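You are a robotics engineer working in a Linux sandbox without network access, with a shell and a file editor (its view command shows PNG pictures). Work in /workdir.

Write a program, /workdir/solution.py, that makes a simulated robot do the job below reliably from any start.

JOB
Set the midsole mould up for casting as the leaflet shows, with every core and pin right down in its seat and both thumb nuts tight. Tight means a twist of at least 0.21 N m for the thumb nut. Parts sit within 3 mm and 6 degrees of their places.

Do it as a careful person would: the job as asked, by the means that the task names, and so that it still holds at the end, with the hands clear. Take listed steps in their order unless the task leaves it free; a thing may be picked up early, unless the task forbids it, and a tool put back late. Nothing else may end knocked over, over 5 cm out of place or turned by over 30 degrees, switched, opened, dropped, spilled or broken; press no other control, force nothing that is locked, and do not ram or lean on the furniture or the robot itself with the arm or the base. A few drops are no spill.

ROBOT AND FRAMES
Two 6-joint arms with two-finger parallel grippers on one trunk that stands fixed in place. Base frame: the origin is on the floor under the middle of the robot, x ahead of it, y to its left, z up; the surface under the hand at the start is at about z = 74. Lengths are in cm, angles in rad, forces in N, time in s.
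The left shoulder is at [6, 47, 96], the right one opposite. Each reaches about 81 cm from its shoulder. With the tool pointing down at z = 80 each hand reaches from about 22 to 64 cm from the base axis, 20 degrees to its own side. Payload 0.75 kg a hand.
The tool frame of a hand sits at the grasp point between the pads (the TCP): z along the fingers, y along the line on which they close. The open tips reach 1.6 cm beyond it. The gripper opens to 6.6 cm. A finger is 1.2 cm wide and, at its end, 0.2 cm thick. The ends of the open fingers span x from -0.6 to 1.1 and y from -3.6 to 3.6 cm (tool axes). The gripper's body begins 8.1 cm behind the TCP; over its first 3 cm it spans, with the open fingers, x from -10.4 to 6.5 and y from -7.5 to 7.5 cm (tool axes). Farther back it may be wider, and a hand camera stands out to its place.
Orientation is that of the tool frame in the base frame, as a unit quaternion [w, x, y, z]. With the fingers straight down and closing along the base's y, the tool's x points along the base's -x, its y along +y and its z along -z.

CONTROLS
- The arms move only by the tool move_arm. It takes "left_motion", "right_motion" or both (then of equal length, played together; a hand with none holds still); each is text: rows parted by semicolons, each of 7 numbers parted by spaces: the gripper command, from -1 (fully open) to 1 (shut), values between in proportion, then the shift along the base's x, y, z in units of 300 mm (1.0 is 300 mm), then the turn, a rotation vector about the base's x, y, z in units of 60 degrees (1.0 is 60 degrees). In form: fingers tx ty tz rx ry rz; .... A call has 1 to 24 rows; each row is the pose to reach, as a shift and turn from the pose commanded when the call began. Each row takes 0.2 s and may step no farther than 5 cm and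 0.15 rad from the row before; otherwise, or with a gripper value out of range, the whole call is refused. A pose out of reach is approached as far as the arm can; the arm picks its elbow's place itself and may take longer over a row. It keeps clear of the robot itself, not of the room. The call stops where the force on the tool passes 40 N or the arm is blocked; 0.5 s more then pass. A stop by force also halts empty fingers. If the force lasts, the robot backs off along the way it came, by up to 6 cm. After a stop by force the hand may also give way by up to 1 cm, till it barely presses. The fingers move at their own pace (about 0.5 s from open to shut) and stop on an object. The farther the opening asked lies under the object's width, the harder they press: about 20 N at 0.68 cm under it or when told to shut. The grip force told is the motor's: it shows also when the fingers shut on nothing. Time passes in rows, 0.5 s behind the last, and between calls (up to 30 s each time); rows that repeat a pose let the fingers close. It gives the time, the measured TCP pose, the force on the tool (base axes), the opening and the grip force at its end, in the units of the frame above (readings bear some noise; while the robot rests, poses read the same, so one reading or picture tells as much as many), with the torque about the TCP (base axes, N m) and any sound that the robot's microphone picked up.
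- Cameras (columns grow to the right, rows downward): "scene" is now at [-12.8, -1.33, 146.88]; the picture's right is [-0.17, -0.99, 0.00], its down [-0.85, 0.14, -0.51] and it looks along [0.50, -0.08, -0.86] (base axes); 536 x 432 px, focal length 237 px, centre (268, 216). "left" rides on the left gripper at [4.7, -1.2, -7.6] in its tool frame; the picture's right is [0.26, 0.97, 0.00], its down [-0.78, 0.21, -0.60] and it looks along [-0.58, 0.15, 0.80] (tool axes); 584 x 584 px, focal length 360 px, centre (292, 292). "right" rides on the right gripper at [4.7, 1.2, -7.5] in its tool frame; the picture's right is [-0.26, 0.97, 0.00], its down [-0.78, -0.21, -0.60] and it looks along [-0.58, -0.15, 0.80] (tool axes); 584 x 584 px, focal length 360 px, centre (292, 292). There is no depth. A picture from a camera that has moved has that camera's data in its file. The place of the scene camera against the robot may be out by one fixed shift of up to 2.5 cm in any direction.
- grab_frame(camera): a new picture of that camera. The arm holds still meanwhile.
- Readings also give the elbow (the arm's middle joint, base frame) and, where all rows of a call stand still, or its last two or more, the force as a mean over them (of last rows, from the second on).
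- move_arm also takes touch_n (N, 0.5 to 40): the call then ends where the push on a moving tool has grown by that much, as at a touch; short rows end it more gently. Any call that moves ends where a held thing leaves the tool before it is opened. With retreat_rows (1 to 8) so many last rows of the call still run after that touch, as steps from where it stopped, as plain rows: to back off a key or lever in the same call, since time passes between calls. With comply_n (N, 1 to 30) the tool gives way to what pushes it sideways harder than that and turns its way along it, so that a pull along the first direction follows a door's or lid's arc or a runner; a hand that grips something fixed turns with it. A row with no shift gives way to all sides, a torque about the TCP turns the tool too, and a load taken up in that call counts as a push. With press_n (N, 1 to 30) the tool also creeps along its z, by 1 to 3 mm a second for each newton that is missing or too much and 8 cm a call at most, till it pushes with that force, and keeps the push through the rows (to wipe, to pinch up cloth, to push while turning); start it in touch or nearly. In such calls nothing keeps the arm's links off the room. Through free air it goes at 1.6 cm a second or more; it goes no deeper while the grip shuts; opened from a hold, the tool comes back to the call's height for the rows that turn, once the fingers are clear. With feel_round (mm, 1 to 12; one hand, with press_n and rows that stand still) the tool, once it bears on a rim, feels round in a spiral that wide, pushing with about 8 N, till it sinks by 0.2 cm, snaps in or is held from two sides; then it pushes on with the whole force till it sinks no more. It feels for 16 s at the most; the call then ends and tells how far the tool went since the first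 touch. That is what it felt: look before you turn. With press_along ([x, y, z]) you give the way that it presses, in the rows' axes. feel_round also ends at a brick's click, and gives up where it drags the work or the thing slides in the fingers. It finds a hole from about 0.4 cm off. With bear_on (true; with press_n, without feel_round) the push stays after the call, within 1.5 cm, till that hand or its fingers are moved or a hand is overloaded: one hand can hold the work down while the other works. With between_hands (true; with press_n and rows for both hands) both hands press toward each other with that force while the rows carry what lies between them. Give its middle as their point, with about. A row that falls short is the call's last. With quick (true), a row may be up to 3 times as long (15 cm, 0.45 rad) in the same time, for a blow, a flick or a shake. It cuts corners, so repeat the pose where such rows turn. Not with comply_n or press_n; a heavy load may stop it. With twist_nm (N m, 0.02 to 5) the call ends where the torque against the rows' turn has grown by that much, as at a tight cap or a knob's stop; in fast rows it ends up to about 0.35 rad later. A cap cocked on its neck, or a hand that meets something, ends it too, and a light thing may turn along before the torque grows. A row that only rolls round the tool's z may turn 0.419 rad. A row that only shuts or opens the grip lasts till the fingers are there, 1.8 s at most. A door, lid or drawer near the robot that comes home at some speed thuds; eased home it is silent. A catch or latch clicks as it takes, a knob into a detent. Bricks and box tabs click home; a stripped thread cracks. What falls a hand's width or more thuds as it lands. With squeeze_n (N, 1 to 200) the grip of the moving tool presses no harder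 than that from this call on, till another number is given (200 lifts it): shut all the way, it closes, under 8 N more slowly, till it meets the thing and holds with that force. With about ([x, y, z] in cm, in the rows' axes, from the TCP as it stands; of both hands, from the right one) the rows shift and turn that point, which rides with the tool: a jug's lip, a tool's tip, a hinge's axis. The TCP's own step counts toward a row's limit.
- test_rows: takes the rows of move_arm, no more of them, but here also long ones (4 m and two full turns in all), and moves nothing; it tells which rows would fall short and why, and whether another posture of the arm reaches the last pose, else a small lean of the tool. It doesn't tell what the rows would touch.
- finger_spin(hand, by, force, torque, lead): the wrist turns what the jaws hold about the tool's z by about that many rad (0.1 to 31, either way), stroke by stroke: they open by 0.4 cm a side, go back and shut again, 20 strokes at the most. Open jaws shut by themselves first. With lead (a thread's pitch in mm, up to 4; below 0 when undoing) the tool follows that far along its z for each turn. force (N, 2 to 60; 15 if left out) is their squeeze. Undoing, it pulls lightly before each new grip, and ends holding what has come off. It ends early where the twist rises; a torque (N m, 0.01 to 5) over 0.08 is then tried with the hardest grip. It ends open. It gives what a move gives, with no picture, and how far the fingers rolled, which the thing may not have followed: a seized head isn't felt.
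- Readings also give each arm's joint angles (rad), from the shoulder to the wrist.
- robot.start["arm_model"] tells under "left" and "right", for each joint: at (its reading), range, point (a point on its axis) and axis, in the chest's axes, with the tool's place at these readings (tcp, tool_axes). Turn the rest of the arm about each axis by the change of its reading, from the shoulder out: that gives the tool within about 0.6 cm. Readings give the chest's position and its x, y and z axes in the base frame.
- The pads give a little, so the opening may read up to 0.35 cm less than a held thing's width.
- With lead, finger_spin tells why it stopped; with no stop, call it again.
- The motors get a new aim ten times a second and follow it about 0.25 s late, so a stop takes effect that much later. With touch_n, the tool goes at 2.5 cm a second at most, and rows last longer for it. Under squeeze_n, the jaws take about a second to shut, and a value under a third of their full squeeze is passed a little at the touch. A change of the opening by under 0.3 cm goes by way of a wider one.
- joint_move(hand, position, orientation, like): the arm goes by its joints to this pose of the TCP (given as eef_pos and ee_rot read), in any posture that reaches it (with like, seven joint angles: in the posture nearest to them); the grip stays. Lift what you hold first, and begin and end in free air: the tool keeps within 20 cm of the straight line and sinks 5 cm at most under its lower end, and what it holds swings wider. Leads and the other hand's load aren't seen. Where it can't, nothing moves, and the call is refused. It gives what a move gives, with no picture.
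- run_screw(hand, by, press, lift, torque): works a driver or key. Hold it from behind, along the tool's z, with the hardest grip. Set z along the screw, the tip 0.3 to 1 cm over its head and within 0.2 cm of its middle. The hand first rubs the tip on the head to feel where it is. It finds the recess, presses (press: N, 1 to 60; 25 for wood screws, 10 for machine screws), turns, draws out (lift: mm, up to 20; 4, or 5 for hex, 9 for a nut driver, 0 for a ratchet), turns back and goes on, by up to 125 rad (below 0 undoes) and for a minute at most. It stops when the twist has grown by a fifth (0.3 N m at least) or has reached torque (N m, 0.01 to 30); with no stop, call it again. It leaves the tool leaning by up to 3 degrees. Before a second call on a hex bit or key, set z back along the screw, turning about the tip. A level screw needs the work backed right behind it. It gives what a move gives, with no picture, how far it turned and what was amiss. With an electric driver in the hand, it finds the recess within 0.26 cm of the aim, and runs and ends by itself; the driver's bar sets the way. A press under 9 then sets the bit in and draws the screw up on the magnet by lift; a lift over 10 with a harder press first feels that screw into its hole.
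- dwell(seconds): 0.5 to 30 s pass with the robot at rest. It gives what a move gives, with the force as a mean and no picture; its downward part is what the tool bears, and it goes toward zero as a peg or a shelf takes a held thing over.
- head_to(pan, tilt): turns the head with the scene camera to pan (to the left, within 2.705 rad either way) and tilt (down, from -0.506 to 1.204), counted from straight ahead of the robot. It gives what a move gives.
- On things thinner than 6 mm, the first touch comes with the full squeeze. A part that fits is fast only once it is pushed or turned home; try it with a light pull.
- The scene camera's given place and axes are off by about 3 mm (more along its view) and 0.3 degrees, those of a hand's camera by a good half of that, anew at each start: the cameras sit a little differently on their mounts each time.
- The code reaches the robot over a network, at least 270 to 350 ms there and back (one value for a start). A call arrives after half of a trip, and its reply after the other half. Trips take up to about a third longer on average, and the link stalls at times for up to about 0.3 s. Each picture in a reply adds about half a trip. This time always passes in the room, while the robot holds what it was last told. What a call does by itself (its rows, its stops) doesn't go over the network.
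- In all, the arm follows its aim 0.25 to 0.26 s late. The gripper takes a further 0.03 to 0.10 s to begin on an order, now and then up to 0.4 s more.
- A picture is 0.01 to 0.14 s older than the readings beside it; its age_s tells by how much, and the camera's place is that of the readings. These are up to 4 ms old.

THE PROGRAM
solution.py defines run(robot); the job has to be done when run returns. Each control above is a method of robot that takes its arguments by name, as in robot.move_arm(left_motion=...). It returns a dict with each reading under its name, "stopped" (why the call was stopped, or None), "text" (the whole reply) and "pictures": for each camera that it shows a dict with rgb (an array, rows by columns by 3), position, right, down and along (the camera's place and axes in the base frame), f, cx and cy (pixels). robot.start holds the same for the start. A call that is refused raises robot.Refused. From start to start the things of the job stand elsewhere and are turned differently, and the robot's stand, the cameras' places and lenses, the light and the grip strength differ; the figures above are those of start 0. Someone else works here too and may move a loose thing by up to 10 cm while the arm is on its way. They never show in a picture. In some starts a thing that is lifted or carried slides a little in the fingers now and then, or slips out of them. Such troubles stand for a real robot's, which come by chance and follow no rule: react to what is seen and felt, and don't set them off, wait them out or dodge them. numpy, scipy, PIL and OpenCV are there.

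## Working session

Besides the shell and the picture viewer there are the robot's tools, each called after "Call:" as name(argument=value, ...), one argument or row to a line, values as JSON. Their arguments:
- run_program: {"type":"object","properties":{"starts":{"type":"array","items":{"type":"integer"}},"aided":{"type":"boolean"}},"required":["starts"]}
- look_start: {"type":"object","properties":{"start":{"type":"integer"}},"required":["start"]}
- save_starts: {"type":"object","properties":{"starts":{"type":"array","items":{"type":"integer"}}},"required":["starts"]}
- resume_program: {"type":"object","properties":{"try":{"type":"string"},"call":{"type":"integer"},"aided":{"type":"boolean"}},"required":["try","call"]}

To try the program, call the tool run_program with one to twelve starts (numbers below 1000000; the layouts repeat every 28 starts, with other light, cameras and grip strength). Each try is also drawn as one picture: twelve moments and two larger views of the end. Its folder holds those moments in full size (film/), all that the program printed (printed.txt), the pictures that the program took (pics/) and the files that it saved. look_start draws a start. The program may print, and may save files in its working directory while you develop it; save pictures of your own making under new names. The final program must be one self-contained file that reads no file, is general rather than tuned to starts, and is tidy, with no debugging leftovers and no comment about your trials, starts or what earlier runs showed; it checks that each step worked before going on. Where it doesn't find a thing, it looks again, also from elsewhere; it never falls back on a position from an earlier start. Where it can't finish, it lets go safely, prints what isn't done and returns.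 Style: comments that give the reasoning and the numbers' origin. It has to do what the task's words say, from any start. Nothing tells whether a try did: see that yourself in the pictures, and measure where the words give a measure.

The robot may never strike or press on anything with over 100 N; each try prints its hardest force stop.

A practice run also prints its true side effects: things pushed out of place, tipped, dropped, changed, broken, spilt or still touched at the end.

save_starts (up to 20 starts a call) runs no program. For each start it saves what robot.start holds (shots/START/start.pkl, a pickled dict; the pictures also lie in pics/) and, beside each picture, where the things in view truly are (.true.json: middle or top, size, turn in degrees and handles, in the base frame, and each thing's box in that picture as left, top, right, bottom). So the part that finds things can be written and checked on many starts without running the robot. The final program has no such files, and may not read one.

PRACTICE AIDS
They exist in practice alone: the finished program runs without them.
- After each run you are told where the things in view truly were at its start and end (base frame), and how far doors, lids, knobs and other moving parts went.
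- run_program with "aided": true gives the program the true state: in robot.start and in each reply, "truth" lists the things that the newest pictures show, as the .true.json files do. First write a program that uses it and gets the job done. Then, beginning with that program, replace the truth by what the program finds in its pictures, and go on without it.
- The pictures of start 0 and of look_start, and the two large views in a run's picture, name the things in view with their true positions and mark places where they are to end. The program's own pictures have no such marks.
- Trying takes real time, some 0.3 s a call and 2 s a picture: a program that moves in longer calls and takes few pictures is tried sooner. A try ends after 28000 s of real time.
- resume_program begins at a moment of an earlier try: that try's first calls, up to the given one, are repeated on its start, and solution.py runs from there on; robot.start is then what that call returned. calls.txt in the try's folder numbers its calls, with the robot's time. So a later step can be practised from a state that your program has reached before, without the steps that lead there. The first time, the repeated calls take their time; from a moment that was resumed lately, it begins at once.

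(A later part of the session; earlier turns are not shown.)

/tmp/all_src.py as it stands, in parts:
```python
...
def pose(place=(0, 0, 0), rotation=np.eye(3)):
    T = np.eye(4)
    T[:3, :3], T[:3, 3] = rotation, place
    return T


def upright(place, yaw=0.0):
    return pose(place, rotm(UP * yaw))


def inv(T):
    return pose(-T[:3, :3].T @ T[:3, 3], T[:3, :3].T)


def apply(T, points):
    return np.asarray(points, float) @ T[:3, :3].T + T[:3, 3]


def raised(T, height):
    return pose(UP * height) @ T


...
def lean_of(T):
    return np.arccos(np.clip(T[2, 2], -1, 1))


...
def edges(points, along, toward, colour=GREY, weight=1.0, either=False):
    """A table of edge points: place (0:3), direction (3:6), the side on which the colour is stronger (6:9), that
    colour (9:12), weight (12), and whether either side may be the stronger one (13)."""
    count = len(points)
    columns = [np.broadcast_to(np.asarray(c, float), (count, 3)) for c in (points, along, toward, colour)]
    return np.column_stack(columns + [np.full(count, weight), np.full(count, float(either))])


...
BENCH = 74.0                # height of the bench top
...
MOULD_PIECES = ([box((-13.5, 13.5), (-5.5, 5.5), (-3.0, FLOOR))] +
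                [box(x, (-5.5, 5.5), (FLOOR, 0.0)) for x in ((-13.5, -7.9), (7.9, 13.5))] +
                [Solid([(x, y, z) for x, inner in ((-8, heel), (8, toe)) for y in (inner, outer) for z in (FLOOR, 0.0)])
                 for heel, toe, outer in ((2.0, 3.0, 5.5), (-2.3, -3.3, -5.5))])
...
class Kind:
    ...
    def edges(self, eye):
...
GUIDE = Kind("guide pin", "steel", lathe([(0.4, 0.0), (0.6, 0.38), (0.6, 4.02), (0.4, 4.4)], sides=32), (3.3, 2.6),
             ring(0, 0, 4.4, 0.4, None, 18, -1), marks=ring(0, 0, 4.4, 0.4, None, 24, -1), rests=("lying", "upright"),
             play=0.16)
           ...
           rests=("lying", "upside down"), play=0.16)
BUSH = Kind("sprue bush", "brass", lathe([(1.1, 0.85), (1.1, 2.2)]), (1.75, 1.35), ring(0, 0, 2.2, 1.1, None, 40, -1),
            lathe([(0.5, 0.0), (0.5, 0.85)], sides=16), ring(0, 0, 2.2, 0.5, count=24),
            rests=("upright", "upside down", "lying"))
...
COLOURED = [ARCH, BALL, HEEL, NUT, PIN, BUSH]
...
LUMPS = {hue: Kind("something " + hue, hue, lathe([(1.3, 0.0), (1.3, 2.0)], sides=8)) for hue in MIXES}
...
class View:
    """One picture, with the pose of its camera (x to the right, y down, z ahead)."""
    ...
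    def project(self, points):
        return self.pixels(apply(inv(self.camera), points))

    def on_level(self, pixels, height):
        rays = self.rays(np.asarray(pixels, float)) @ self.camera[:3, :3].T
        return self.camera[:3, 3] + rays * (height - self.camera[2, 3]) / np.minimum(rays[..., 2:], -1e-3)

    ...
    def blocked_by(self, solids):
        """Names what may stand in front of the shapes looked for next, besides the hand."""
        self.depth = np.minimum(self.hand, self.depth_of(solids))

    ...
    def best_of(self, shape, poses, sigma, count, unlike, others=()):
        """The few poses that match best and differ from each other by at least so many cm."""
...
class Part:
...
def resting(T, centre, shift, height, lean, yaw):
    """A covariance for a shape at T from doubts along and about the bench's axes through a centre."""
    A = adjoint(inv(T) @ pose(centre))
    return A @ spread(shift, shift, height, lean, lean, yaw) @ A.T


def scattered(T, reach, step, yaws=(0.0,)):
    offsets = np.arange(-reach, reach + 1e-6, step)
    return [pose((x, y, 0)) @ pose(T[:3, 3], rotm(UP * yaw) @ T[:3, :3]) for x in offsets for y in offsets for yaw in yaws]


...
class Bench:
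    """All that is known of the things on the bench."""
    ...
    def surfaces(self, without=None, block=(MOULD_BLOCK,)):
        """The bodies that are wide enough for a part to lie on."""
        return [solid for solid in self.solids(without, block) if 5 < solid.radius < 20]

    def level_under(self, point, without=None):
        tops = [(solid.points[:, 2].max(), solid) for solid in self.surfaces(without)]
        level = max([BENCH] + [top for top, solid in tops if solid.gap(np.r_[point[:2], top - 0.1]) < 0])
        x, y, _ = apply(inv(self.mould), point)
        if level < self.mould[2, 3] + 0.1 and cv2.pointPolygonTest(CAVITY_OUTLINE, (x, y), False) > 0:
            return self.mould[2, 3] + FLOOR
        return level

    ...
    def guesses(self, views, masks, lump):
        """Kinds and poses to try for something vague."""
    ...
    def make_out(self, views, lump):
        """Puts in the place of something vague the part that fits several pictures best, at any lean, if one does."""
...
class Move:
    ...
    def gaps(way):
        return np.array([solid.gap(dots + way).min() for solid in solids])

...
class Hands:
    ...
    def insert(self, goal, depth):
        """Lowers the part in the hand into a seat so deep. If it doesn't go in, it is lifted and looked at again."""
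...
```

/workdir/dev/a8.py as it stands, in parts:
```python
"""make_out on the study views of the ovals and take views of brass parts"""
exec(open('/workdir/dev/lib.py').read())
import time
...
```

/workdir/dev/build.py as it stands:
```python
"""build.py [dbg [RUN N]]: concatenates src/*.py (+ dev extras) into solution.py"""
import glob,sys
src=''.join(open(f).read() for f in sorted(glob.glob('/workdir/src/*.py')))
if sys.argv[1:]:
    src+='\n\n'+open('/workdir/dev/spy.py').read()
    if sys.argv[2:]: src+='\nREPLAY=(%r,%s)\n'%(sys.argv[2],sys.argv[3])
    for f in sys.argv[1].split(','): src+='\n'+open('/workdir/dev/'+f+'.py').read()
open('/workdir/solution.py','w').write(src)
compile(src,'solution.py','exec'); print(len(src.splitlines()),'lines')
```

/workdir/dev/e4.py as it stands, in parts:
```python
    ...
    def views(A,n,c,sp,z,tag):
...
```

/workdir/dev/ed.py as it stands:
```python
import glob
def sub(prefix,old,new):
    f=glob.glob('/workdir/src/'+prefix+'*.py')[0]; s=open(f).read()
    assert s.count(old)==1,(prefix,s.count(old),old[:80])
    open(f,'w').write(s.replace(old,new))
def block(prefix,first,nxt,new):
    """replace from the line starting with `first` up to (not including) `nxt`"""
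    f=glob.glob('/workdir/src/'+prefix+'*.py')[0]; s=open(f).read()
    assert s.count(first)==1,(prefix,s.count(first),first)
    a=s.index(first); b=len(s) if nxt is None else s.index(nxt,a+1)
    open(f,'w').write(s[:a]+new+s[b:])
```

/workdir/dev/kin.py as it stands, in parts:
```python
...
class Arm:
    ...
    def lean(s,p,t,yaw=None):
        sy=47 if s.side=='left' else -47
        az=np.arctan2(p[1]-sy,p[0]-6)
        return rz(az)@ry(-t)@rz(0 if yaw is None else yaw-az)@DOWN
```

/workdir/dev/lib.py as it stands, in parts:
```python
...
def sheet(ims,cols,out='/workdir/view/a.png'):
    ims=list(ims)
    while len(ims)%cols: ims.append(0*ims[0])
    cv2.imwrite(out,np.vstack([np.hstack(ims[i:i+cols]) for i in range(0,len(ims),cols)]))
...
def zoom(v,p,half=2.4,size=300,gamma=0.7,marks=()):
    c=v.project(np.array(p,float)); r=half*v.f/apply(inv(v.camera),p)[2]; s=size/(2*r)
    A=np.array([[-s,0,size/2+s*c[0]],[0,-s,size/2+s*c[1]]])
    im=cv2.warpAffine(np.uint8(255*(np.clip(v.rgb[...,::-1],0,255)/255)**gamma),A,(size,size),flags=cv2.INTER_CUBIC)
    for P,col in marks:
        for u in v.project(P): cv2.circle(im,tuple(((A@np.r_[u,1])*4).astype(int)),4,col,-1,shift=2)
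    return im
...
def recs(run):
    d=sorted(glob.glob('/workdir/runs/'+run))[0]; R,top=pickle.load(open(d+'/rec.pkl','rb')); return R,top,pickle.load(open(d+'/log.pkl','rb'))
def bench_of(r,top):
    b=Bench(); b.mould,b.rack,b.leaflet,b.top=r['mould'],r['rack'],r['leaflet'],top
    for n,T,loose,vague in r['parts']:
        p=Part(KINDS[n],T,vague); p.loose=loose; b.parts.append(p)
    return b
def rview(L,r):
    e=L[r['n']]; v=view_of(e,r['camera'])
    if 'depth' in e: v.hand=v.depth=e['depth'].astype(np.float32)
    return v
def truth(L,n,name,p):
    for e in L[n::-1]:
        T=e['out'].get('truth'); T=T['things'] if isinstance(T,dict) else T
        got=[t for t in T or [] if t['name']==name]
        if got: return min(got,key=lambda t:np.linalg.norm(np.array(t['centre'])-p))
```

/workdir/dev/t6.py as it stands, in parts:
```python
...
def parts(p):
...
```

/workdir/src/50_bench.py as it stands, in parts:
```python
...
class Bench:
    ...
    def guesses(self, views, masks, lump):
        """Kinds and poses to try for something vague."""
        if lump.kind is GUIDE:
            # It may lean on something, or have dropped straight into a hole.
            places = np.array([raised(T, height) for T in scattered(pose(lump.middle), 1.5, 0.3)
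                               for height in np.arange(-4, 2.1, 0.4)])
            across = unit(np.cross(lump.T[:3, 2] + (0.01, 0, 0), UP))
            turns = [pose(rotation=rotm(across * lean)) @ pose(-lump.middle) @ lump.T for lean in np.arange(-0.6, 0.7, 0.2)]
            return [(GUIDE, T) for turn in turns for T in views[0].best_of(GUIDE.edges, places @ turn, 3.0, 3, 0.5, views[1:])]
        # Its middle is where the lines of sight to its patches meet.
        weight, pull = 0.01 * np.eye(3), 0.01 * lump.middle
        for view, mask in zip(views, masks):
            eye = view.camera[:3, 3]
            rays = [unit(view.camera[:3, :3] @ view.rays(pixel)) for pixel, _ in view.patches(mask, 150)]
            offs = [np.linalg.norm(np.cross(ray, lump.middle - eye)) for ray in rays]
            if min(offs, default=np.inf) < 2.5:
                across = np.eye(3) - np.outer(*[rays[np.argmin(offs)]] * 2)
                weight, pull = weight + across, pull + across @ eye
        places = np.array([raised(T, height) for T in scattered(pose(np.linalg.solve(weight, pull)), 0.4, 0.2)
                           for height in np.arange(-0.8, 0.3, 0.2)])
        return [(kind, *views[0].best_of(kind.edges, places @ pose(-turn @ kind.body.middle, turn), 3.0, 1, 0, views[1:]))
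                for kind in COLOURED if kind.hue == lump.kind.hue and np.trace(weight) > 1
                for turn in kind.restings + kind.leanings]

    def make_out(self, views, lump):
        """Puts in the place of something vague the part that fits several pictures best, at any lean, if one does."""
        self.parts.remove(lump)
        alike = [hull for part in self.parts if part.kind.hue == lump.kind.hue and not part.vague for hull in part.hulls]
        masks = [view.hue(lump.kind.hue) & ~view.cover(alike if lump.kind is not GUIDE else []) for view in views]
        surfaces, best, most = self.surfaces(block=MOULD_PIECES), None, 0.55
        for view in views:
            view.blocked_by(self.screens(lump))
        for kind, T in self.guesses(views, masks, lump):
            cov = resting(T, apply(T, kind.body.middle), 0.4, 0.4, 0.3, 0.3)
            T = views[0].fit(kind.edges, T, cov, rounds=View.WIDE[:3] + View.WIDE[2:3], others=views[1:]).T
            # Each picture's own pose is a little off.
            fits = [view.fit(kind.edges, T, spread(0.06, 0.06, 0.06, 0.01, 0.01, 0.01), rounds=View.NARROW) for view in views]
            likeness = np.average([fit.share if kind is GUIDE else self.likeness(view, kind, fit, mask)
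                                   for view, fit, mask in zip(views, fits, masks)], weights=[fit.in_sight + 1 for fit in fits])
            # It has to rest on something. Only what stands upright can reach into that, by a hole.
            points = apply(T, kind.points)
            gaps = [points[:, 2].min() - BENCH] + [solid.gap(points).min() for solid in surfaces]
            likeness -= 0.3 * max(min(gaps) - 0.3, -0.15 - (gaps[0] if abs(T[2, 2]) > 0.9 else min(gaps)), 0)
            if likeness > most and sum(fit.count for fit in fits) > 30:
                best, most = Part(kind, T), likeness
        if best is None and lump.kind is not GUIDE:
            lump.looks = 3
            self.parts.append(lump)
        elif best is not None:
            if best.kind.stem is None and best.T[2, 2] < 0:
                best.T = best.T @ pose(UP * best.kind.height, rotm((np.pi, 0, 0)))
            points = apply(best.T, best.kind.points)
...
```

```bash
cd /workdir; cat > dev/a9.py <<'EOF'
exec(open('/workdir/dev/lib.py').read())
R,top,L=recs('027_start20'); g=[r for r in R if r['what']=='notice' and r['n'] in(141,143,145)]
b=bench_of(g[0],top); p=[p for p in b.parts if p.kind is BUSH][0]; print(p.T,truth(L,141,'sprue bush',p.middle)); b.parts.remove(p); mid=p.middle
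lump=Part(LUMPS[p.kind.hue],upright((mid[0]+0.5,mid[1]-0.3,b.level_under(mid))),vague=True); b.parts.append(lump)
V=[rview(L,r) for r in g]; b.make_out(V,lump); q=b.parts[-1]; print(q.T)
sheet([zoom(v,mid,3,300,marks=[(apply(x.T,x.kind.edges(apply(inv(x.T),v.camera[:3,3]))[:,:3]),(255,0,255))]) for x in(p,q) for v in V],3)
EOF
python3 dev/a9.py
```

```text
[[  0.999  -0.036  -0.     42.564]
 [ -0.036  -0.999   0.    -49.258]
 [ -0.     -0.     -1.     76.203]
 [  0.      0.      0.      1.   ]] {'name': 'sprue bush', 'centre': [41.7, -50.7, 75.1], 'size': [2.2, 2.2, 2.2], 'yaw': -112.0, 'tilt': 0, 'foot_top_z': [74.0, 76.2]}
[[  0.999   0.044  -0.005  42.214]
 [  0.043  -0.992  -0.118 -49.049]
 [ -0.01    0.118  -0.993  76.315]
 [  0.      0.      0.      1.   ]]
```

View /workdir/view/a.png

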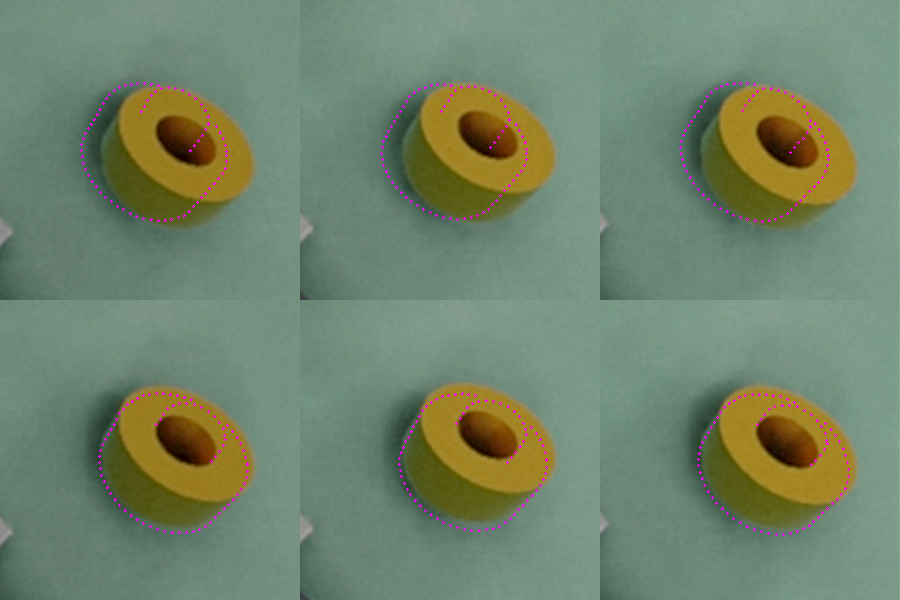

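```bash
cd /workdir; cat > /tmp/e.py <<'EOF'
import sys; sys.path.insert(0,'/workdir/dev')
from ed import *
block('50','    def identify(self, view, hue, pixel):','    def guesses(self','''    @staticmethod
    def rested(view, hue, pixel, level):
        """The kinds and poses in which what shows at a pixel could rest on a level."""
        for kind in (kind for kind in COLOURED if kind.hue == hue):
            for turn in kind.restings:
                middle = turn @ kind.body.middle
                T = pose(view.on_level(pixel, level + middle[2] - (kind.points @ turn[2]).min()) - middle, turn)
                # Dark walls are missing from a patch, so its middle may be some millimetres off.
                yield kind, *view.best_of(kind.edges, scattered(T, 0.9, 0.15), 2.0, 1, 0)

    def identify(self, view, hue, pixel):
        """The part that a patch of colour is, if it clearly stands upright on the bench. One picture can't tell more."""
        view.blocked_by(self.surfaces(block=MOULD_PIECES))
        best, most = None, 0.72
        for kind, T in self.rested(view, hue, pixel, BENCH):
            fit = view.fit(kind.edges, T, resting(T, apply(T, kind.body.middle), 0.5, 0.04, 0.005, 0.3), rounds=View.WIDE[1:])
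            likeness = self.likeness(view, kind, fit, view.hue(hue)) - 0.03 * (T[2, 2] < 0.9)
            if likeness > most:
                best, most = Part(kind, fit.T) if T[2, 2] > 0.9 else None, likeness
        return best

''')
block('50','''        places = np.array([raised(T, height) for T in scattered(pose(np.linalg.solve''','    def make_out(','''        if np.trace(weight) < 1:
            return []
        hue, centre = lump.kind.hue, np.linalg.solve(weight, pull)
        places = np.array([raised(T, height) for T in scattered(pose(centre), 0.4, 0.2) for height in np.arange(-0.8, 0.3, 0.2)])
        return [*self.rested(views[0], hue, views[0].project(centre), self.level_under(centre)),
                *((kind, *views[0].best_of(kind.edges, places @ pose(-turn @ kind.body.middle, turn), 3.0, 1, 0, views[1:]))
                  for kind in COLOURED if kind.hue == hue for turn in kind.leanings)]

''')
EOF
python3 /tmp/e.py; python3 dev/a9.py;  python3 dev/a5.py 027_start8 027_start27 027_start20; python3 dev/build.py dbg
```

```text
[[  0.999  -0.036  -0.     42.564]
 [ -0.036  -0.999   0.    -49.258]
 [ -0.     -0.     -1.     76.203]
 [  0.      0.      0.      1.   ]] {'name': 'sprue bush', 'centre': [41.7, -50.7, 75.1], 'size': [2.2, 2.2, 2.2], 'yaw': -112.0, 'tilt': 0, 'foot_top_z': [74.0, 76.2]}
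[[  0.999   0.039  -0.007  42.217]
 [  0.038  -0.99   -0.132 -48.99 ]
 [ -0.012   0.132  -0.991  76.326]
 [  0.      0.      0.      1.   ]]
027_start8 [850, 852, 854] old core pin [ 55.2 -27.5  76.4] cpu 6.2 [('core pin', array([ 54.2, -27.8,  77. ]), 'lean 14', {'centre': [54.2, -27.4, 75.9], 'tilt': 5})]
027_start8 [971, 973, 975] old core pin [ 61.6 -36.7  77. ] cpu 5.9 [('core pin', array([ 61.3, -36.4,  77. ]), 'lean 0', {'centre': [61.2, -36.0, 76.0], 'tilt': 0})]
027_start27 [607, 609, 611] old core pin [ 46.5 -25.3  74.5] cpu 6.6 [('core pin', array([ 46.2, -25.3,  74.7]), 'lean 93', {'centre': [45.7, -25.0, 74.6], 'tilt': 90})]
027_start20 [544, 546, 548] old core pin [ 41.  -23.   74.6] cpu 6.7 [('core pin', array([ 40.8, -23. ,  74.7]), 'lean 82', {'centre': [39.5, -24.0, 74.6], 'tilt': 90})]
2525 lines
```

```bash
cd /workdir; cat > dev/a10.py <<'EOF'
exec(open('/workdir/dev/lib.py').read())
R,top,L=recs('027_start20'); g=[r for r in R if r['what']=='notice' and r['n'] in(141,143,145)]
b=bench_of(g[0],top); p=[p for p in b.parts if p.kind is BUSH][0]; b.parts.remove(p); mid=p.middle
lump=Part(LUMPS[p.kind.hue],upright((mid[0]+0.5,mid[1]-0.3,b.level_under(mid))),vague=True); b.parts.append(lump)
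got=[]
_l=Bench.likeness
def l2(s,view,kind,fit,mask):
    o=_l(s,view,kind,fit,mask); got.append((o,kind,fit)); return o
Bench.likeness=l2
V=[rview(L,r) for r in g]; b.make_out(V,lump)
G=[got[i:i+3] for i in range(0,len(got),3)]
G.sort(key=lambda g:-np.mean([x[0] for x in g]))
for g in G[:8]: print(round(np.mean([x[0] for x in g]),3),g[0][1].name,[round(float(x[2].share),2) for x in g],round(np.degrees(lean_of(g[0][2].T))),g[0][2].T[:3,3].round(2))
up=[g for g in G if g[0][1] is BUSH and lean_of(g[0][2].T)<0.5]
for g in up[:3]: print(round(np.mean([x[0] for x in g]),3),g[0][1].name,[round(float(x[2].share),2) for x in g],round(np.degrees(lean_of(g[0][2].T))),g[0][2].T[:3,3].round(2))
print([v.camera[:3,3] for v in V])
sheet([zoom(v,mid,3,300,marks=[(apply(x[2].T,x[1].edges(apply(inv(x[2].T),v.camera[:3,3]))[:,:3]),(255,0,255))]) for g in(G[0],up[0]) for v,x in zip(V,g)],3)
EOF
python3 dev/a10.py
```

```text
0.933 sprue bush [0.97, 0.96, 0.96] 2 [ 42.2  -49.23  73.56]
0.932 sprue bush [0.97, 0.97, 0.97] 3 [ 42.22 -49.22  73.58]
0.929 sprue bush [0.96, 0.97, 0.95] 3 [ 42.2  -49.24  73.57]
0.926 sprue bush [0.95, 0.97, 0.91] 2 [ 42.23 -49.27  73.5 ]
0.926 sprue bush [0.94, 0.96, 0.97] 2 [ 42.21 -49.17  73.62]
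0.903 sprue bush [0.92, 0.92, 0.93] 2 [ 42.22 -49.08  73.74]
0.884 sprue bush [0.87, 0.84, 0.87] 172 [ 42.22 -48.97  76.6 ]
0.876 sprue bush [0.87, 0.85, 0.8] 173 [ 42.21 -49.03  76.56]
0.933 sprue bush [0.97, 0.96, 0.96] 2 [ 42.2  -49.23  73.56]
0.932 sprue bush [0.97, 0.97, 0.97] 3 [ 42.22 -49.22  73.58]
0.929 sprue bush [0.96, 0.97, 0.95] 3 [ 42.2  -49.24  73.57]
[array([ 41.725, -38.004,  90.063]), array([ 41.414, -38.221,  88.728]), array([ 41.659, -38.597,  89.573])]
```

```bash
cd /workdir; cat > /tmp/e.py <<'EOF'
import sys; sys.path.insert(0,'/workdir/dev')
from ed import *
sub('50','''        """Kinds and poses to try for something vague."""''','''        """Kinds and poses to try for something vague, and whether they may lean."""''')
sub('50','''            return [(GUIDE, T) for turn in turns for T in views[0].best_of(GUIDE.edges, places @ turn, 3.0, 3, 0.5, views[1:])]''',
'''            return [(GUIDE, T, True) for turn in turns
                    for T in views[0].best_of(GUIDE.edges, places @ turn, 3.0, 3, 0.5, views[1:])]''')
block('50','''        return [*self.rested(views[0], hue''','    def make_out(','''        return ([(kind, T, False) for kind, T in self.rested(views[0], hue, views[0].project(centre), self.level_under(centre))] +
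                [(kind, *views[0].best_of(kind.edges, places @ pose(-turn @ kind.body.middle, turn), 3.0, 1, 0, views[1:]), True)
                 for kind in COLOURED if kind.hue == hue for turn in kind.leanings])

''')
sub('50','''        for kind, T in self.guesses(views, masks, lump):
            cov = resting(T, apply(T, kind.body.middle), 0.4, 0.4, 0.3, 0.3)
''','''        for kind, T, leaning in self.guesses(views, masks, lump):
            cov = resting(T, apply(T, kind.body.middle), 0.4, *((0.4, 0.3) if leaning else (0.04, 0.005)), 0.3)
''')
sub('50','''            likeness -= 0.3 * max(min(gaps) - 0.3, -0.15 - (gaps[0] if abs(T[2, 2]) > 0.9 else min(gaps)), 0)
''','''            likeness -= 0.3 * max(min(gaps) - 0.3, -0.2 - (gaps[0] if abs(T[2, 2]) > 0.9 else min(gaps)), 0)
            # More freedom always makes for a somewhat better fit.
            likeness -= 0.04 * (leaning and kind is not GUIDE)
''')
EOF
python3 /tmp/e.py; python3 dev/a9.py;  python3 dev/a5.py 027_start8 027_start27 027_start20; python3 dev/build.py dbg
```

```text
[[  0.999  -0.036  -0.     42.564]
 [ -0.036  -0.999   0.    -49.258]
 [ -0.     -0.     -1.     76.203]
 [  0.      0.      0.      1.   ]] {'name': 'sprue bush', 'centre': [41.7, -50.7, 75.1], 'size': [2.2, 2.2, 2.2], 'yaw': -112.0, 'tilt': 0, 'foot_top_z': [74.0, 76.2]}
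[[  0.999  -0.046  -0.008  42.224]
 [  0.046   0.998   0.031 -49.09 ]
 [  0.007  -0.032   0.999  74.016]
 [  0.      0.      0.      1.   ]]
027_start8 [850, 852, 854] old core pin [ 55.2 -27.5  76.4] cpu 5.7 [('core pin', array([ 54.2, -27.8,  77. ]), 'lean 14', {'centre': [54.2, -27.4, 75.9], 'tilt': 5})]
027_start8 [971, 973, 975] old core pin [ 61.6 -36.7  77. ] cpu 5.4 [('core pin', array([ 61.3, -36.4,  77. ]), 'lean 0', {'centre': [61.2, -36.0, 76.0], 'tilt': 0})]
027_start27 [607, 609, 611] old core pin [ 46.5 -25.3  74.5] cpu 5.5 [('core pin', array([ 46.3, -25.2,  74.6]), 'lean 90', {'centre': [45.7, -25.0, 74.6], 'tilt': 90})]
027_start20 [544, 546, 548] old core pin [ 41.  -23.   74.6] cpu 5.0 [('core pin', array([ 40.9, -23. ,  74.6]), 'lean 90', {'centre': [39.5, -24.0, 74.6], 'tilt': 90})]
2528 lines
```

Call:
run_program(
  starts=[8,12,20,21,24,26,27,0,1,2,6,7],
  aided=true,
)

```text
start 8: the program ran to its end; ended at 2318 s after 1009 calls; force stops 0; side effects: none; picture: runs/028_start8/film.png
truly, at the start (base frame, cm): core pin middle [54.2, -27.4, 75.9], turned 57.0 degrees; core pin middle [61.2, -28.4, 76.0], turned -90.0 degrees; core pin middle [56.8, -32.2, 76.0], turned -90.0 degrees; core pin middle [61.2, -32.2, 76.0], turned -90.0 degrees; core pin middle [56.8, -36.0, 76.0], turned -90.0 degrees; core pin middle [61.2, -36.0, 76.0], turned -90.0 degrees; sprue bush middle [40.2, -42.4, 75.1], turned -17.0 degrees; guide pin middle [61.2, -39.8, 77.0], turned -90.0 degrees; guide pin middle [56.8, -43.6, 77.0], turned -90.0 degrees; guide pin middle [61.2, -43.6, 77.0], turned -90.0 degrees; heel core middle [42.3, -27.6, 75.1], turned -60.0 degrees; ball core middle [48.4, -28.5, 75.1], turned -85.0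 degrees; arch core middle [45.5, -39.0, 74.6], turned 169.0 degrees; cover plate middle [43.4, -2.7, 75.6], turned -93.0 degrees; thumb nut middle [55.4, 12.9, 74.7], turned -132.0 degrees; thumb nut middle [55.3, 19.6, 74.7], turned -42.0 degrees
truly, at the end (base frame, cm): core pin middle [60.3, -2.0, 78.2], turned -165.0 degrees; guide pin middle [54.6, 0.8, 78.2], turned -1.0 degrees; guide pin middle [62.4, 0.8, 78.2], turned -146.0 degrees; heel core middle [58.5, -1.8, 77.5], turned 88.0 degrees; ball core middle [58.5, -9.9, 77.5], turned -91.0 degrees; cover plate middle [58.5, -7.1, 79.4], turned -90.0 degrees; thumb nut middle [58.5, 4.6, 79.3], turned -92.0 degrees; thumb nut middle [58.5, -18.6, 79.3], turned -63.0 degrees
stopped in row 4 (right hand): the held thing left the tool; the commanded pose is now the measured one
calls 1009 cpu 124 setbacks 1

start 12: the program ran to its end; ended at 1675 s after 702 calls; force stops 0; side effects: none; picture: runs/028_start12/film.png
truly, at the start (base frame, cm): core pin middle [46.8, -33.4, 76.0], turned -90.0 degrees; core pin middle [51.2, -33.4, 76.0], turned -90.0 degrees; core pin middle [46.8, -37.2, 76.0], turned -90.0 degrees; core pin middle [51.2, -37.2, 76.0], turned -90.0 degrees; core pin middle [46.8, -41.0, 76.0], turned -90.0 degrees; core pin middle [51.2, -41.0, 76.0], turned -90.0 degrees; sprue bush middle [61.3, -30.6, 75.1], turned -99.0 degrees; guide pin middle [51.2, -44.8, 77.0], turned -90.0 degrees; guide pin middle [46.8, -48.6, 77.0], turned -90.0 degrees; guide pin middle [51.2, -48.6, 77.0], turned -90.0 degrees; heel core middle [29.0, -22.2, 75.1], turned 109.0 degrees; ball core middle [33.9, -24.4, 75.1], turned -2.0 degrees; cover plate middle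 [32.5, -4.9, 75.6], turned -91.0 degrees; thumb nut middle [42.8, 7.8, 74.7], turned -38.0 degrees; thumb nut middle [50.0, 19.3, 74.7], turned -28.0 degrees
truly, at the end (base frame, cm): core pin middle [51.1, -16.7, 78.2], turned -63.0 degrees; core pin middle [50.4, -7.0, 78.2], turned -25.0 degrees; core pin middle [46.1, -12.7, 78.2], turned -16.0 degrees; core pin middle [50.7, -12.7, 78.2], turned 1.0 degrees; core pin middle [46.2, -16.8, 78.2], turned -59.0 degrees; core pin middle [46.6, -7.0, 78.2], turned -11.0 degrees; guide pin middle [44.6, -4.2, 78.2], turned -45.0 degrees; guide pin middle [44.6, -20.2, 78.2], turned -50.0 degrees; heel core middle [48.5, -6.8, 77.5], turned 88.0 degrees; cover plate middle [48.6, -12.0, 79.4], turned -90.0 degrees; thumb nut middle [48.5, -0.4, 79.3], turned 0.0 degrees; thumb nut middle [48.5, -23.6, 79.3], turned -78.0 degrees; right outsole middle [52.5, 61.5, 75.5], turned -93.0 degrees
calls 702 cpu 76 setbacks 0

start 20: the program ran to its end; ended at 1997 s after 847 calls; force stops 0; side effects: none; picture: runs/028_start20/film.png
truly, at the start (base frame, cm): core pin middle [46.2, -28.4, 76.0], turned -90.0 degrees; core pin middle [41.8, -32.2, 76.0], turned -90.0 degrees; core pin middle [41.8, -36.0, 76.0], turned -90.0 degrees; sprue bush middle [41.7, -50.7, 75.1], turned -112.0 degrees; guide pin middle [41.8, -43.6, 77.0], turned -90.0 degrees; guide pin middle [46.2, -43.6, 77.0], turned -90.0 degrees; heel core middle [30.5, -27.5, 75.1], turned -63.0 degrees; ball core middle [29.2, -33.3, 75.1], turned -169.0 degrees; arch core middle [33.6, -38.4, 74.6], turned -91.0 degrees; cover plate middle [29.2, -0.3, 75.6], turned -86.0 degrees; thumb nut middle [49.8, 15.8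, 74.7], turned 45.0 degrees; thumb nut middle [55.6, 15.4, 74.7], turned 91.0 degrees; leaflet middle [65.6, -10.0, 87.3], turned -96.0 degrees
truly, at the end (base frame, cm): core pin middle [41.2, -11.7, 78.2], turned 38.0 degrees; core pin middle [46.1, -11.6, 78.2], turned -34.0 degrees; core pin middle [41.1, -7.5, 78.2], turned 13.0 degrees; core pin middle [45.7, -7.5, 78.2], turned 22.0 degrees; sprue bush middle [43.9, -13.6, 79.0], turned -40.0 degrees; guide pin middle [39.6, -15.2, 78.2], turned -15.0 degrees; ball core middle [43.5, -9.9, 77.5], turned -88.0 degrees; cover plate middle [43.6, -6.9, 79.4], turned -90.0 degrees; thumb nut middle [43.5, -18.6, 79.3], turned 14.0 degrees; thumb nut middle [43.5, 4.6, 79.3], turned 86.0 degrees; right outsole middle [47.5, 66.5, 75.5], turned -93.0 degrees
the core pin doesn't go in
calls 847 cpu 108 setbacks 1

start 21: the program ran to its end; ended at 2305 s after 974 calls; force stops 0; side effects: none; picture: runs/028_start21/film.png
truly, at the start (base frame, cm): core pin middle [42.3, -22.6, 75.0], turned 30.0 degrees; core pin middle [51.2, -28.4, 76.0], turned -90.0 degrees; core pin middle [46.8, -32.2, 76.0], turned -90.0 degrees; core pin middle [51.2, -32.2, 76.0], turned -90.0 degrees; core pin middle [46.8, -36.0, 76.0], turned -90.0 degrees; core pin middle [51.2, -36.0, 76.0], turned -90.0 degrees; sprue bush middle [61.5, -8.8, 75.1], turned -25.0 degrees; guide pin middle [51.2, -39.8, 77.0], turned -90.0 degrees; guide pin middle [46.8, -43.6, 77.0], turned -90.0 degrees; guide pin middle [51.2, -43.6, 77.0], turned -90.0 degrees; heel core middle [29.9, -28.0, 75.1], turned -143.0 degrees; ball core middle [34.7, -17.6, 75.1], turned -107.0 degrees; arch core middle [40.0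, -36.0, 74.6], turned -67.0 degrees; cover plate middle [34.1, 2.0, 75.6], turned 79.0 degrees; thumb nut middle [37.8, 19.6, 74.7], turned -92.0 degrees; thumb nut middle [48.0, 31.7, 74.7], turned -62.0 degrees
truly, at the end (base frame, cm): core pin middle [46.2, -11.7, 78.2], turned 70.0 degrees; core pin middle [50.3, -2.1, 78.2], turned 5.0 degrees; core pin middle [51.1, -11.7, 78.2], turned -57.0 degrees; core pin middle [46.6, -2.1, 78.2], turned 1.0 degrees; core pin middle [50.7, -7.7, 78.2], turned -44.0 degrees; sprue bush middle [48.8, -13.8, 79.0], turned 9.0 degrees; guide pin middle [44.6, -15.2, 78.2], turned -23.0 degrees; guide pin middle [44.6, 0.8, 78.2], turned -72.0 degrees; heel core middle [48.5, -1.8, 77.5], turned 91.0 degrees; ball core middle [48.5, -9.9, 77.5], turned -90.0 degrees; cover plate middle [48.6, -7.1, 79.4], turned -90.0 degrees; thumb nut middle [48.5, 4.6, 79.3], turned -104.0 degrees; thumb nut middle [48.5, -18.6, 79.3], turned -103.0 degrees; right outsole middle [52.5, 66.5, 75.5], turned -93.0 degrees
the core pin isn't where it was
the core pin isn't where it was
the core pin isn't where it was
the core pin isn't where it was
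the core pin isn't where it was
the core pin isn't where it was
the core pin isn't where it was
the core pin isn't where it was
the core pin isn't where it was
the core pin isn't where it was
calls 974 cpu 239 setbacks 10

start 24: the program ran to its end; ended at 1605 s after 710 calls; force stops 0; side effects: none; picture: runs/028_start24/film.png
truly, at the start (base frame, cm): core pin middle [41.8, -36.0, 76.0], turned -90.0 degrees; core pin middle [46.2, -36.0, 76.0], turned -90.0 degrees; sprue bush middle [30.7, -47.9, 75.1], turned 124.0 degrees; guide pin middle [46.2, -39.8, 77.0], turned -90.0 degrees; guide pin middle [41.8, -43.6, 77.0], turned -90.0 degrees; guide pin middle [46.2, -43.6, 77.0], turned -90.0 degrees; heel core middle [31.5, -8.1, 75.1], turned -99.0 degrees; ball core middle [29.1, -27.1, 75.1], turned -65.0 degrees; arch core middle [34.6, -42.5, 74.6], turned -69.0 degrees; cover plate middle [28.4, 9.2, 75.6], turned -85.0 degrees; thumb nut middle [51.9, 14.6, 74.7], turned 161.0 degrees; thumb nut middle [49.6, 22.6, 74.7], turned 149.0 degrees; leaflet middle [68.9, -1.4, 87.3], turned -87.0 degrees
truly, at the end (base frame, cm): core pin middle [46.1, -11.7, 78.2], turned -89.0 degrees; core pin middle [45.3, -1.9, 78.2], turned 3.0 degrees; core pin middle [41.1, -7.6, 78.2], turned -22.0 degrees; core pin middle [45.7, -7.5, 78.2], turned -7.0 degrees; core pin middle [41.2, -11.7, 78.2], turned -32.0 degrees; core pin middle [41.6, -1.9, 78.2], turned -7.0 degrees; guide pin middle [39.6, -15.2, 78.2], turned -7.0 degrees; guide pin middle [39.6, 0.8, 78.2], turned -19.0 degrees; heel core middle [43.4, -1.8, 77.5], turned -89.0 degrees; ball core middle [43.5, -9.9, 77.5], turned -89.0 degrees; cover plate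 middle [43.6, -6.9, 79.4], turned -90.0 degrees; thumb nut middle [43.5, 4.6, 79.3], turned 170.0 degrees; thumb nut middle [43.5, -18.6, 79.3], turned 124.0 degrees; right outsole middle [47.5, 66.5, 75.5], turned -93.0 degrees
calls 710 cpu 85 setbacks 0

start 26: the program ran to its end; ended at 2094 s after 923 calls; force stops 0; side effects: none; picture: runs/028_start26/film.png
truly, at the start (base frame, cm): core pin middle [51.8, -41.0, 76.0], turned -90.0 degrees; core pin middle [56.2, -41.0, 76.0], turned -90.0 degrees; sprue bush middle [31.3, -40.9, 75.1], turned 51.0 degrees; guide pin middle [56.2, -44.8, 77.0], turned -90.0 degrees; guide pin middle [51.8, -48.6, 77.0], turned -90.0 degrees; guide pin middle [56.2, -48.6, 77.0], turned -90.0 degrees; heel core middle [39.4, -29.8, 75.1], turned 3.0 degrees; ball core middle [42.8, -21.6, 75.1], turned 71.0 degrees; arch core middle [37.0, -42.6, 74.6], turned -63.0 degrees; cover plate middle [39.4, -4.2, 75.6], turned -93.0 degrees; thumb nut middle [53.1, 16.4, 74.7], turned -160.0 degrees; thumb nut middle [56.8, 24.3, 74.7], turned 74.0 degrees; leaflet middle [74.7, -9.7, 87.3], turned -97.0 degrees
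truly, at the end (base frame, cm): core pin middle [51.1, -16.8, 78.2], turned -64.0 degrees; core pin middle [55.3, -7.0, 78.2], turned 6.0 degrees; core pin middle [51.1, -12.7, 78.2], turned -27.0 degrees; core pin middle [55.7, -12.6, 78.2], turned -11.0 degrees; core pin middle [51.5, -7.0, 78.2], turned 0.0 degrees; sprue bush middle [53.9, -18.6, 79.0], turned 139.0 degrees; guide pin middle [57.4, -4.2, 78.2], turned -13.0 degrees; guide pin middle [49.6, -20.2, 78.2], turned -49.0 degrees; ball core middle [53.5, -14.9, 77.5], turned 89.0 degrees; cover plate middle [53.5, -12.0, 79.4], turned -89.0 degrees; thumb nut middle [53.5, -23.6, 79.3], turned 169.0 degrees; thumb nut middle [53.5, -0.4, 79.3], turned 9.0 degrees; right outsole middle [57.5, 61.5, 75.5], turned -93.0 degrees
the ball core isn't where it was
calls 923 cpu 84 setbacks 1

start 27: the program ran to its end; ended at 2406 s after 977 calls; force stops 0; side effects: none; picture: runs/028_start27/film.png
truly, at the start (base frame, cm): core pin middle [45.7, -25.0, 74.6], turned 125.0 degrees; core pin middle [46.8, -32.2, 76.0], turned -90.0 degrees; core pin middle [51.2, -32.2, 76.0], turned -90.0 degrees; core pin middle [46.8, -36.0, 76.0], turned -90.0 degrees; core pin middle [51.2, -36.0, 76.0], turned -90.0 degrees; sprue bush middle [38.0, -44.7, 75.1], turned -37.0 degrees; guide pin middle [51.2, -39.8, 77.0], turned -90.0 degrees; guide pin middle [46.8, -43.6, 77.0], turned -90.0 degrees; guide pin middle [51.2, -43.6, 77.0], turned -90.0 degrees; heel core middle [31.7, -21.6, 75.1], turned -47.0 degrees; ball core middle [39.7, -28.4, 75.1], turned -77.0 degrees; arch core middle [30.6, -30.2, 74.6], turned -60.0 degrees; cover plate middle [34.5, 0.0, 75.6], turned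 -89.0 degrees; thumb nut middle [46.1, 17.0, 74.7], turned -82.0 degrees; thumb nut middle [67.5, 18.6, 74.7], turned -151.0 degrees; leaflet middle [70.9, -7.9, 87.3], turned -95.0 degrees
truly, at the end (base frame, cm): core pin middle [46.1, -11.7, 78.2], turned 40.0 degrees; core pin middle [50.3, -2.1, 78.2], turned -58.0 degrees; core pin middle [46.6, -2.0, 78.2], turned -11.0 degrees; core pin middle [50.7, -7.7, 78.2], turned -21.0 degrees; guide pin middle [44.6, -15.2, 78.2], turned 63.0 degrees; guide pin middle [44.6, 0.8, 78.2], turned -75.0 degrees; heel core middle [48.5, -1.8, 77.5], turned -91.0 degrees; ball core middle [48.5, -9.8, 77.5], turned -90.0 degrees; cover plate middle [48.6, -7.1, 79.4], turned -90.0 degrees; thumb nut middle [48.5, -18.6, 79.3], turned -114.0 degrees; thumb nut middle [48.5, 4.6, 79.3], turned -159.0 degrees; right outsole middle [52.5, 66.5, 75.5], turned -93.0 degrees
the way leads out of reach
the guide pin isn't where it was
the fingers didn't close on the guide pin
calls 977 cpu 182 setbacks 3

start 0: the program ran to its end; ended at 1670 s after 754 calls; force stops 0; side effects: none; picture: runs/028_start0/film.png
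truly, at the start (base frame, cm): core pin middle [46.8, -28.4, 76.0], turned -90.0 degrees; core pin middle [46.8, -32.2, 76.0], turned -90.0 degrees; core pin middle [51.2, -32.2, 76.0], turned -90.0 degrees; core pin middle [46.8, -36.0, 76.0], turned -90.0 degrees; core pin middle [51.2, -36.0, 76.0], turned -90.0 degrees; sprue bush middle [40.3, -30.7, 75.1], turned -110.0 degrees; guide pin middle [51.2, -39.8, 77.0], turned -90.0 degrees; guide pin middle [46.8, -43.6, 77.0], turned -90.0 degrees; guide pin middle [51.2, -43.6, 77.0], turned -90.0 degrees; heel core middle [32.1, -17.2, 75.1], turned -75.0 degrees; ball core middle [29.8, -25.6, 75.1], turned 146.0 degrees; arch core middle [33.1, -33.8, 74.6], turned -19.0 degrees; cover plate middle [34.4, 0.7, 75.6], turned -92.0 degrees; thumb nut middle [42.1, 20.4, 74.7], turned 68.0 degrees; thumb nut middle [54.2, 16.9, 74.7], turned 123.0 degrees
truly, at the end (base frame, cm): core pin middle [51.1, -11.7, 78.2], turned -86.0 degrees; core pin middle [50.3, -2.1, 78.2], turned -57.0 degrees; core pin middle [46.1, -7.6, 78.2], turned -66.0 degrees; core pin middle [46.6, -2.0, 78.2], turned -45.0 degrees; core pin middle [50.7, -7.7, 78.2], turned -44.0 degrees; sprue bush middle [48.9, -13.7, 79.0], turned 156.0 degrees; guide pin middle [44.7, 0.8, 78.2], turned -79.0 degrees; guide pin middle [44.6, -15.2, 78.2], turned -75.0 degrees; heel core middle [48.5, -1.9, 77.5], turned -90.0 degrees; ball core middle [48.5, -9.9, 77.5], turned -90.0 degrees; cover plate middle [48.6, -7.1, 79.4], turned -90.0 degrees; thumb nut middle [48.5, -18.6, 79.3], turned 26.0 degrees; thumb nut middle [48.5, 4.6, 79.3], turned 127.0 degrees; right outsole middle [52.5, 66.5, 75.5], turned -93.0 degrees
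calls 754 cpu 82 setbacks 0

start 1: the program ran to its end; ended at 1718 s after 755 calls; force stops 0; side effects: none; picture: runs/028_start1/film.png
truly, at the start (base frame, cm): core pin middle [46.8, -28.4, 76.0], turned -90.0 degrees; core pin middle [51.2, -28.4, 76.0], turned -90.0 degrees; core pin middle [46.8, -32.2, 76.0], turned -90.0 degrees; core pin middle [51.2, -32.2, 76.0], turned -90.0 degrees; core pin middle [46.8, -36.0, 76.0], turned -90.0 degrees; core pin middle [51.2, -36.0, 76.0], turned -90.0 degrees; sprue bush middle [30.2, -37.0, 75.1], turned 133.0 degrees; guide pin middle [51.2, -39.8, 77.0], turned -90.0 degrees; guide pin middle [46.8, -43.6, 77.0], turned -90.0 degrees; guide pin middle [51.2, -43.6, 77.0], turned -90.0 degrees; heel core middle [30.6, -18.5, 75.1], turned 8.0 degrees; ball core middle [39.2, -26.3, 75.1], turned -87.0 degrees; arch core middle [35.6, -35.2, 74.6], turned -161.0 degrees; cover plate middle [33.2, 5.2, 75.6], turned -88.0 degrees; thumb nut middle [37.5, 27.8, 74.7], turned -121.0 degrees; thumb nut middle [50.8, 23.2, 74.7], turned -115.0 degrees
truly, at the end (base frame, cm): core pin middle [51.0, -11.7, 78.2], turned -88.0 degrees; core pin middle [50.3, -2.1, 78.2], turned -61.0 degrees; core pin middle [46.1, -7.6, 78.2], turned -59.0 degrees; core pin middle [46.6, -2.1, 78.2], turned -43.0 degrees; core pin middle [50.6, -7.7, 78.2], turned -37.0 degrees; guide pin middle [44.6, -15.2, 78.2], turned -75.0 degrees; ball core middle [48.4, -9.9, 77.5], turned -90.0 degrees; cover plate middle [48.6, -7.1, 79.4], turned -90.0 degrees; thumb nut middle [48.5, -18.6, 79.3], turned 135.0 degrees; thumb nut middle [48.5, 4.6, 79.3], turned -114.0 degrees; right outsole middle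 [52.5, 66.5, 75.5], turned -93.0 degrees
calls 755 cpu 83 setbacks 0

start 2: the program ran to its end; ended at 1680 s after 751 calls; force stops 0; side effects: none; picture: runs/028_start2/film.png
truly, at the start (base frame, cm): core pin middle [46.8, -28.4, 76.0], turned -90.0 degrees; core pin middle [46.8, -32.2, 76.0], turned -90.0 degrees; core pin middle [46.8, -36.0, 76.0], turned -90.0 degrees; core pin middle [51.2, -36.0, 76.0], turned -90.0 degrees; sprue bush middle [35.1, -17.3, 75.1], turned 50.0 degrees; guide pin middle [51.2, -39.8, 77.0], turned -90.0 degrees; guide pin middle [46.8, -43.6, 77.0], turned -90.0 degrees; guide pin middle [51.2, -43.6, 77.0], turned -90.0 degrees; heel core middle [30.7, -23.5, 75.1], turned 157.0 degrees; ball core middle [42.5, -31.2, 75.1], turned -109.0 degrees; arch core middle [36.9, -26.5, 74.6], turned -91.0 degrees; cover plate middle [33.0, 0.1, 75.6], turned -85.0 degrees; thumb nut middle [38.7, 23.5, 74.7], turned -148.0 degrees; thumb nut middle [52.4, 18.2, 74.7], turned 93.0 degrees; leaflet middle [71.1, -16.0, 87.3], turned -99.0 degrees
truly, at the end (base frame, cm): core pin middle [46.2, -11.8, 78.2], turned -66.0 degrees; core pin middle [50.4, -2.1, 78.2], turned -22.0 degrees; core pin middle [46.1, -7.6, 78.2], turned -40.0 degrees; core pin middle [50.7, -7.7, 78.2], turned -22.0 degrees; core pin middle [51.1, -11.7, 78.2], turned -66.0 degrees; core pin middle [46.6, -2.1, 78.2], turned -11.0 degrees; sprue bush middle [48.9, -13.7, 79.0], turned 2.0 degrees; guide pin middle [44.7, -15.2, 78.2], turned -49.0 degrees; cover plate middle [48.6, -7.1, 79.4], turned -90.0 degrees; thumb nut middle [48.5, 4.6, 79.3], turned -82.0 degrees; thumb nut middle [48.5, -18.6, 79.3],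 turned 28.0 degrees; right outsole middle [52.5, 66.5, 75.5], turned -93.0 degrees
calls 751 cpu 82 setbacks 0

start 6: the program ran to its end; ended at 1771 s after 765 calls; force stops 0; side effects: none; picture: runs/028_start6/film.png
truly, at the start (base frame, cm): core pin middle [46.8, -28.4, 76.0], turned -90.0 degrees; core pin middle [51.2, -28.4, 76.0], turned -90.0 degrees; core pin middle [46.8, -32.2, 76.0], turned -90.0 degrees; core pin middle [51.2, -32.2, 76.0], turned -90.0 degrees; core pin middle [46.8, -36.0, 76.0], turned -90.0 degrees; core pin middle [51.2, -36.0, 76.0], turned -90.0 degrees; sprue bush middle [55.0, -46.4, 75.1], turned 42.0 degrees; guide pin middle [51.2, -39.8, 77.0], turned -90.0 degrees; guide pin middle [46.8, -43.6, 77.0], turned -90.0 degrees; guide pin middle [51.2, -43.6, 77.0], turned -90.0 degrees; heel core middle [35.5, -14.9, 75.1], turned -137.0 degrees; ball core middle [39.2, -26.7, 75.1], turned -169.0 degrees; arch core middle [33.7, -32.1, 74.6], turned -62.0 degrees; cover plate middle [32.7, 1.6, 75.6], turned -91.0 degrees; thumb nut middle [51.3, 16.3, 74.7], turned 102.0 degrees; thumb nut middle [58.5, 22.2, 74.7], turned -55.0 degrees
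truly, at the end (base frame, cm): core pin middle [46.2, -11.7, 78.2], turned -66.0 degrees; core pin middle [50.3, -2.1, 78.2], turned -15.0 degrees; core pin middle [46.1, -7.7, 78.2], turned -39.0 degrees; core pin middle [46.6, -2.0, 78.2], turned -11.0 degrees; core pin middle [51.1, -11.7, 78.2], turned -67.0 degrees; core pin middle [50.7, -7.6, 78.2], turned -11.0 degrees; sprue bush middle [48.8, -13.8, 79.0], turned 56.0 degrees; guide pin middle [44.6, -15.3, 78.2], turned -52.0 degrees; ball core middle [48.6, -10.0, 77.5], turned -89.0 degrees; cover plate middle [48.6, -7.1, 79.4], turned -90.0 degrees; thumb nut middle [48.5, 4.6, 79.3], turned 107.0 degrees; thumb nut middle [48.5, -18.6, 79.3], turned -117.0 degrees; right outsole middle [52.5, 66.5, 75.5], turned -93.0 degrees
calls 765 cpu 79 setbacks 0

start 7: the program ran to its end; ended at 2019 s after 900 calls; force stops 0; side effects: none; picture: runs/028_start7/film.png
truly, at the start (base frame, cm): core pin middle [46.8, -28.4, 76.0], turned -90.0 degrees; core pin middle [51.2, -28.4, 76.0], turned -90.0 degrees; core pin middle [46.8, -32.2, 76.0], turned -90.0 degrees; core pin middle [51.2, -32.2, 76.0], turned -90.0 degrees; core pin middle [46.8, -36.0, 76.0], turned -90.0 degrees; core pin middle [51.2, -36.0, 76.0], turned -90.0 degrees; sprue bush middle [35.9, -35.8, 75.1], turned -176.0 degrees; guide pin middle [51.2, -39.8, 77.0], turned -90.0 degrees; guide pin middle [46.8, -43.6, 77.0], turned -90.0 degrees; guide pin middle [51.2, -43.6, 77.0], turned -90.0 degrees; heel core middle [29.6, -22.8, 75.1], turned -71.0 degrees; ball core middle [38.9, -27.3, 75.1], turned -101.0 degrees; arch core middle [29.6, -34.6, 74.6], turned -57.0 degrees; cover plate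 middle [32.5, 2.3, 75.6], turned -91.0 degrees; thumb nut middle [42.0, 13.4, 74.7], turned -127.0 degrees; thumb nut middle [51.0, 18.1, 74.7], turned -74.0 degrees
truly, at the end (base frame, cm): sprue bush middle [48.9, -13.8, 79.0], turned 174.0 degrees; guide pin middle [52.5, 0.7, 78.2], turned -14.0 degrees; guide pin middle [44.6, 0.7, 78.2], turned -16.0 degrees; heel core middle [48.5, -1.8, 77.5], turned -91.0 degrees; ball core middle [48.5, -9.9, 77.5], turned -89.0 degrees; cover plate middle [48.6, -7.1, 79.4], turned -90.0 degrees; thumb nut middle [48.5, -18.6, 79.3], turned -36.0 degrees; thumb nut middle [48.5, 4.6, 79.3], turned -56.0 degrees; right outsole middle [52.5, 66.5, 75.5], turned -93.0 degrees
the fingers didn't close on the thumb nut
calls 900 cpu 147 setbacks 1
```

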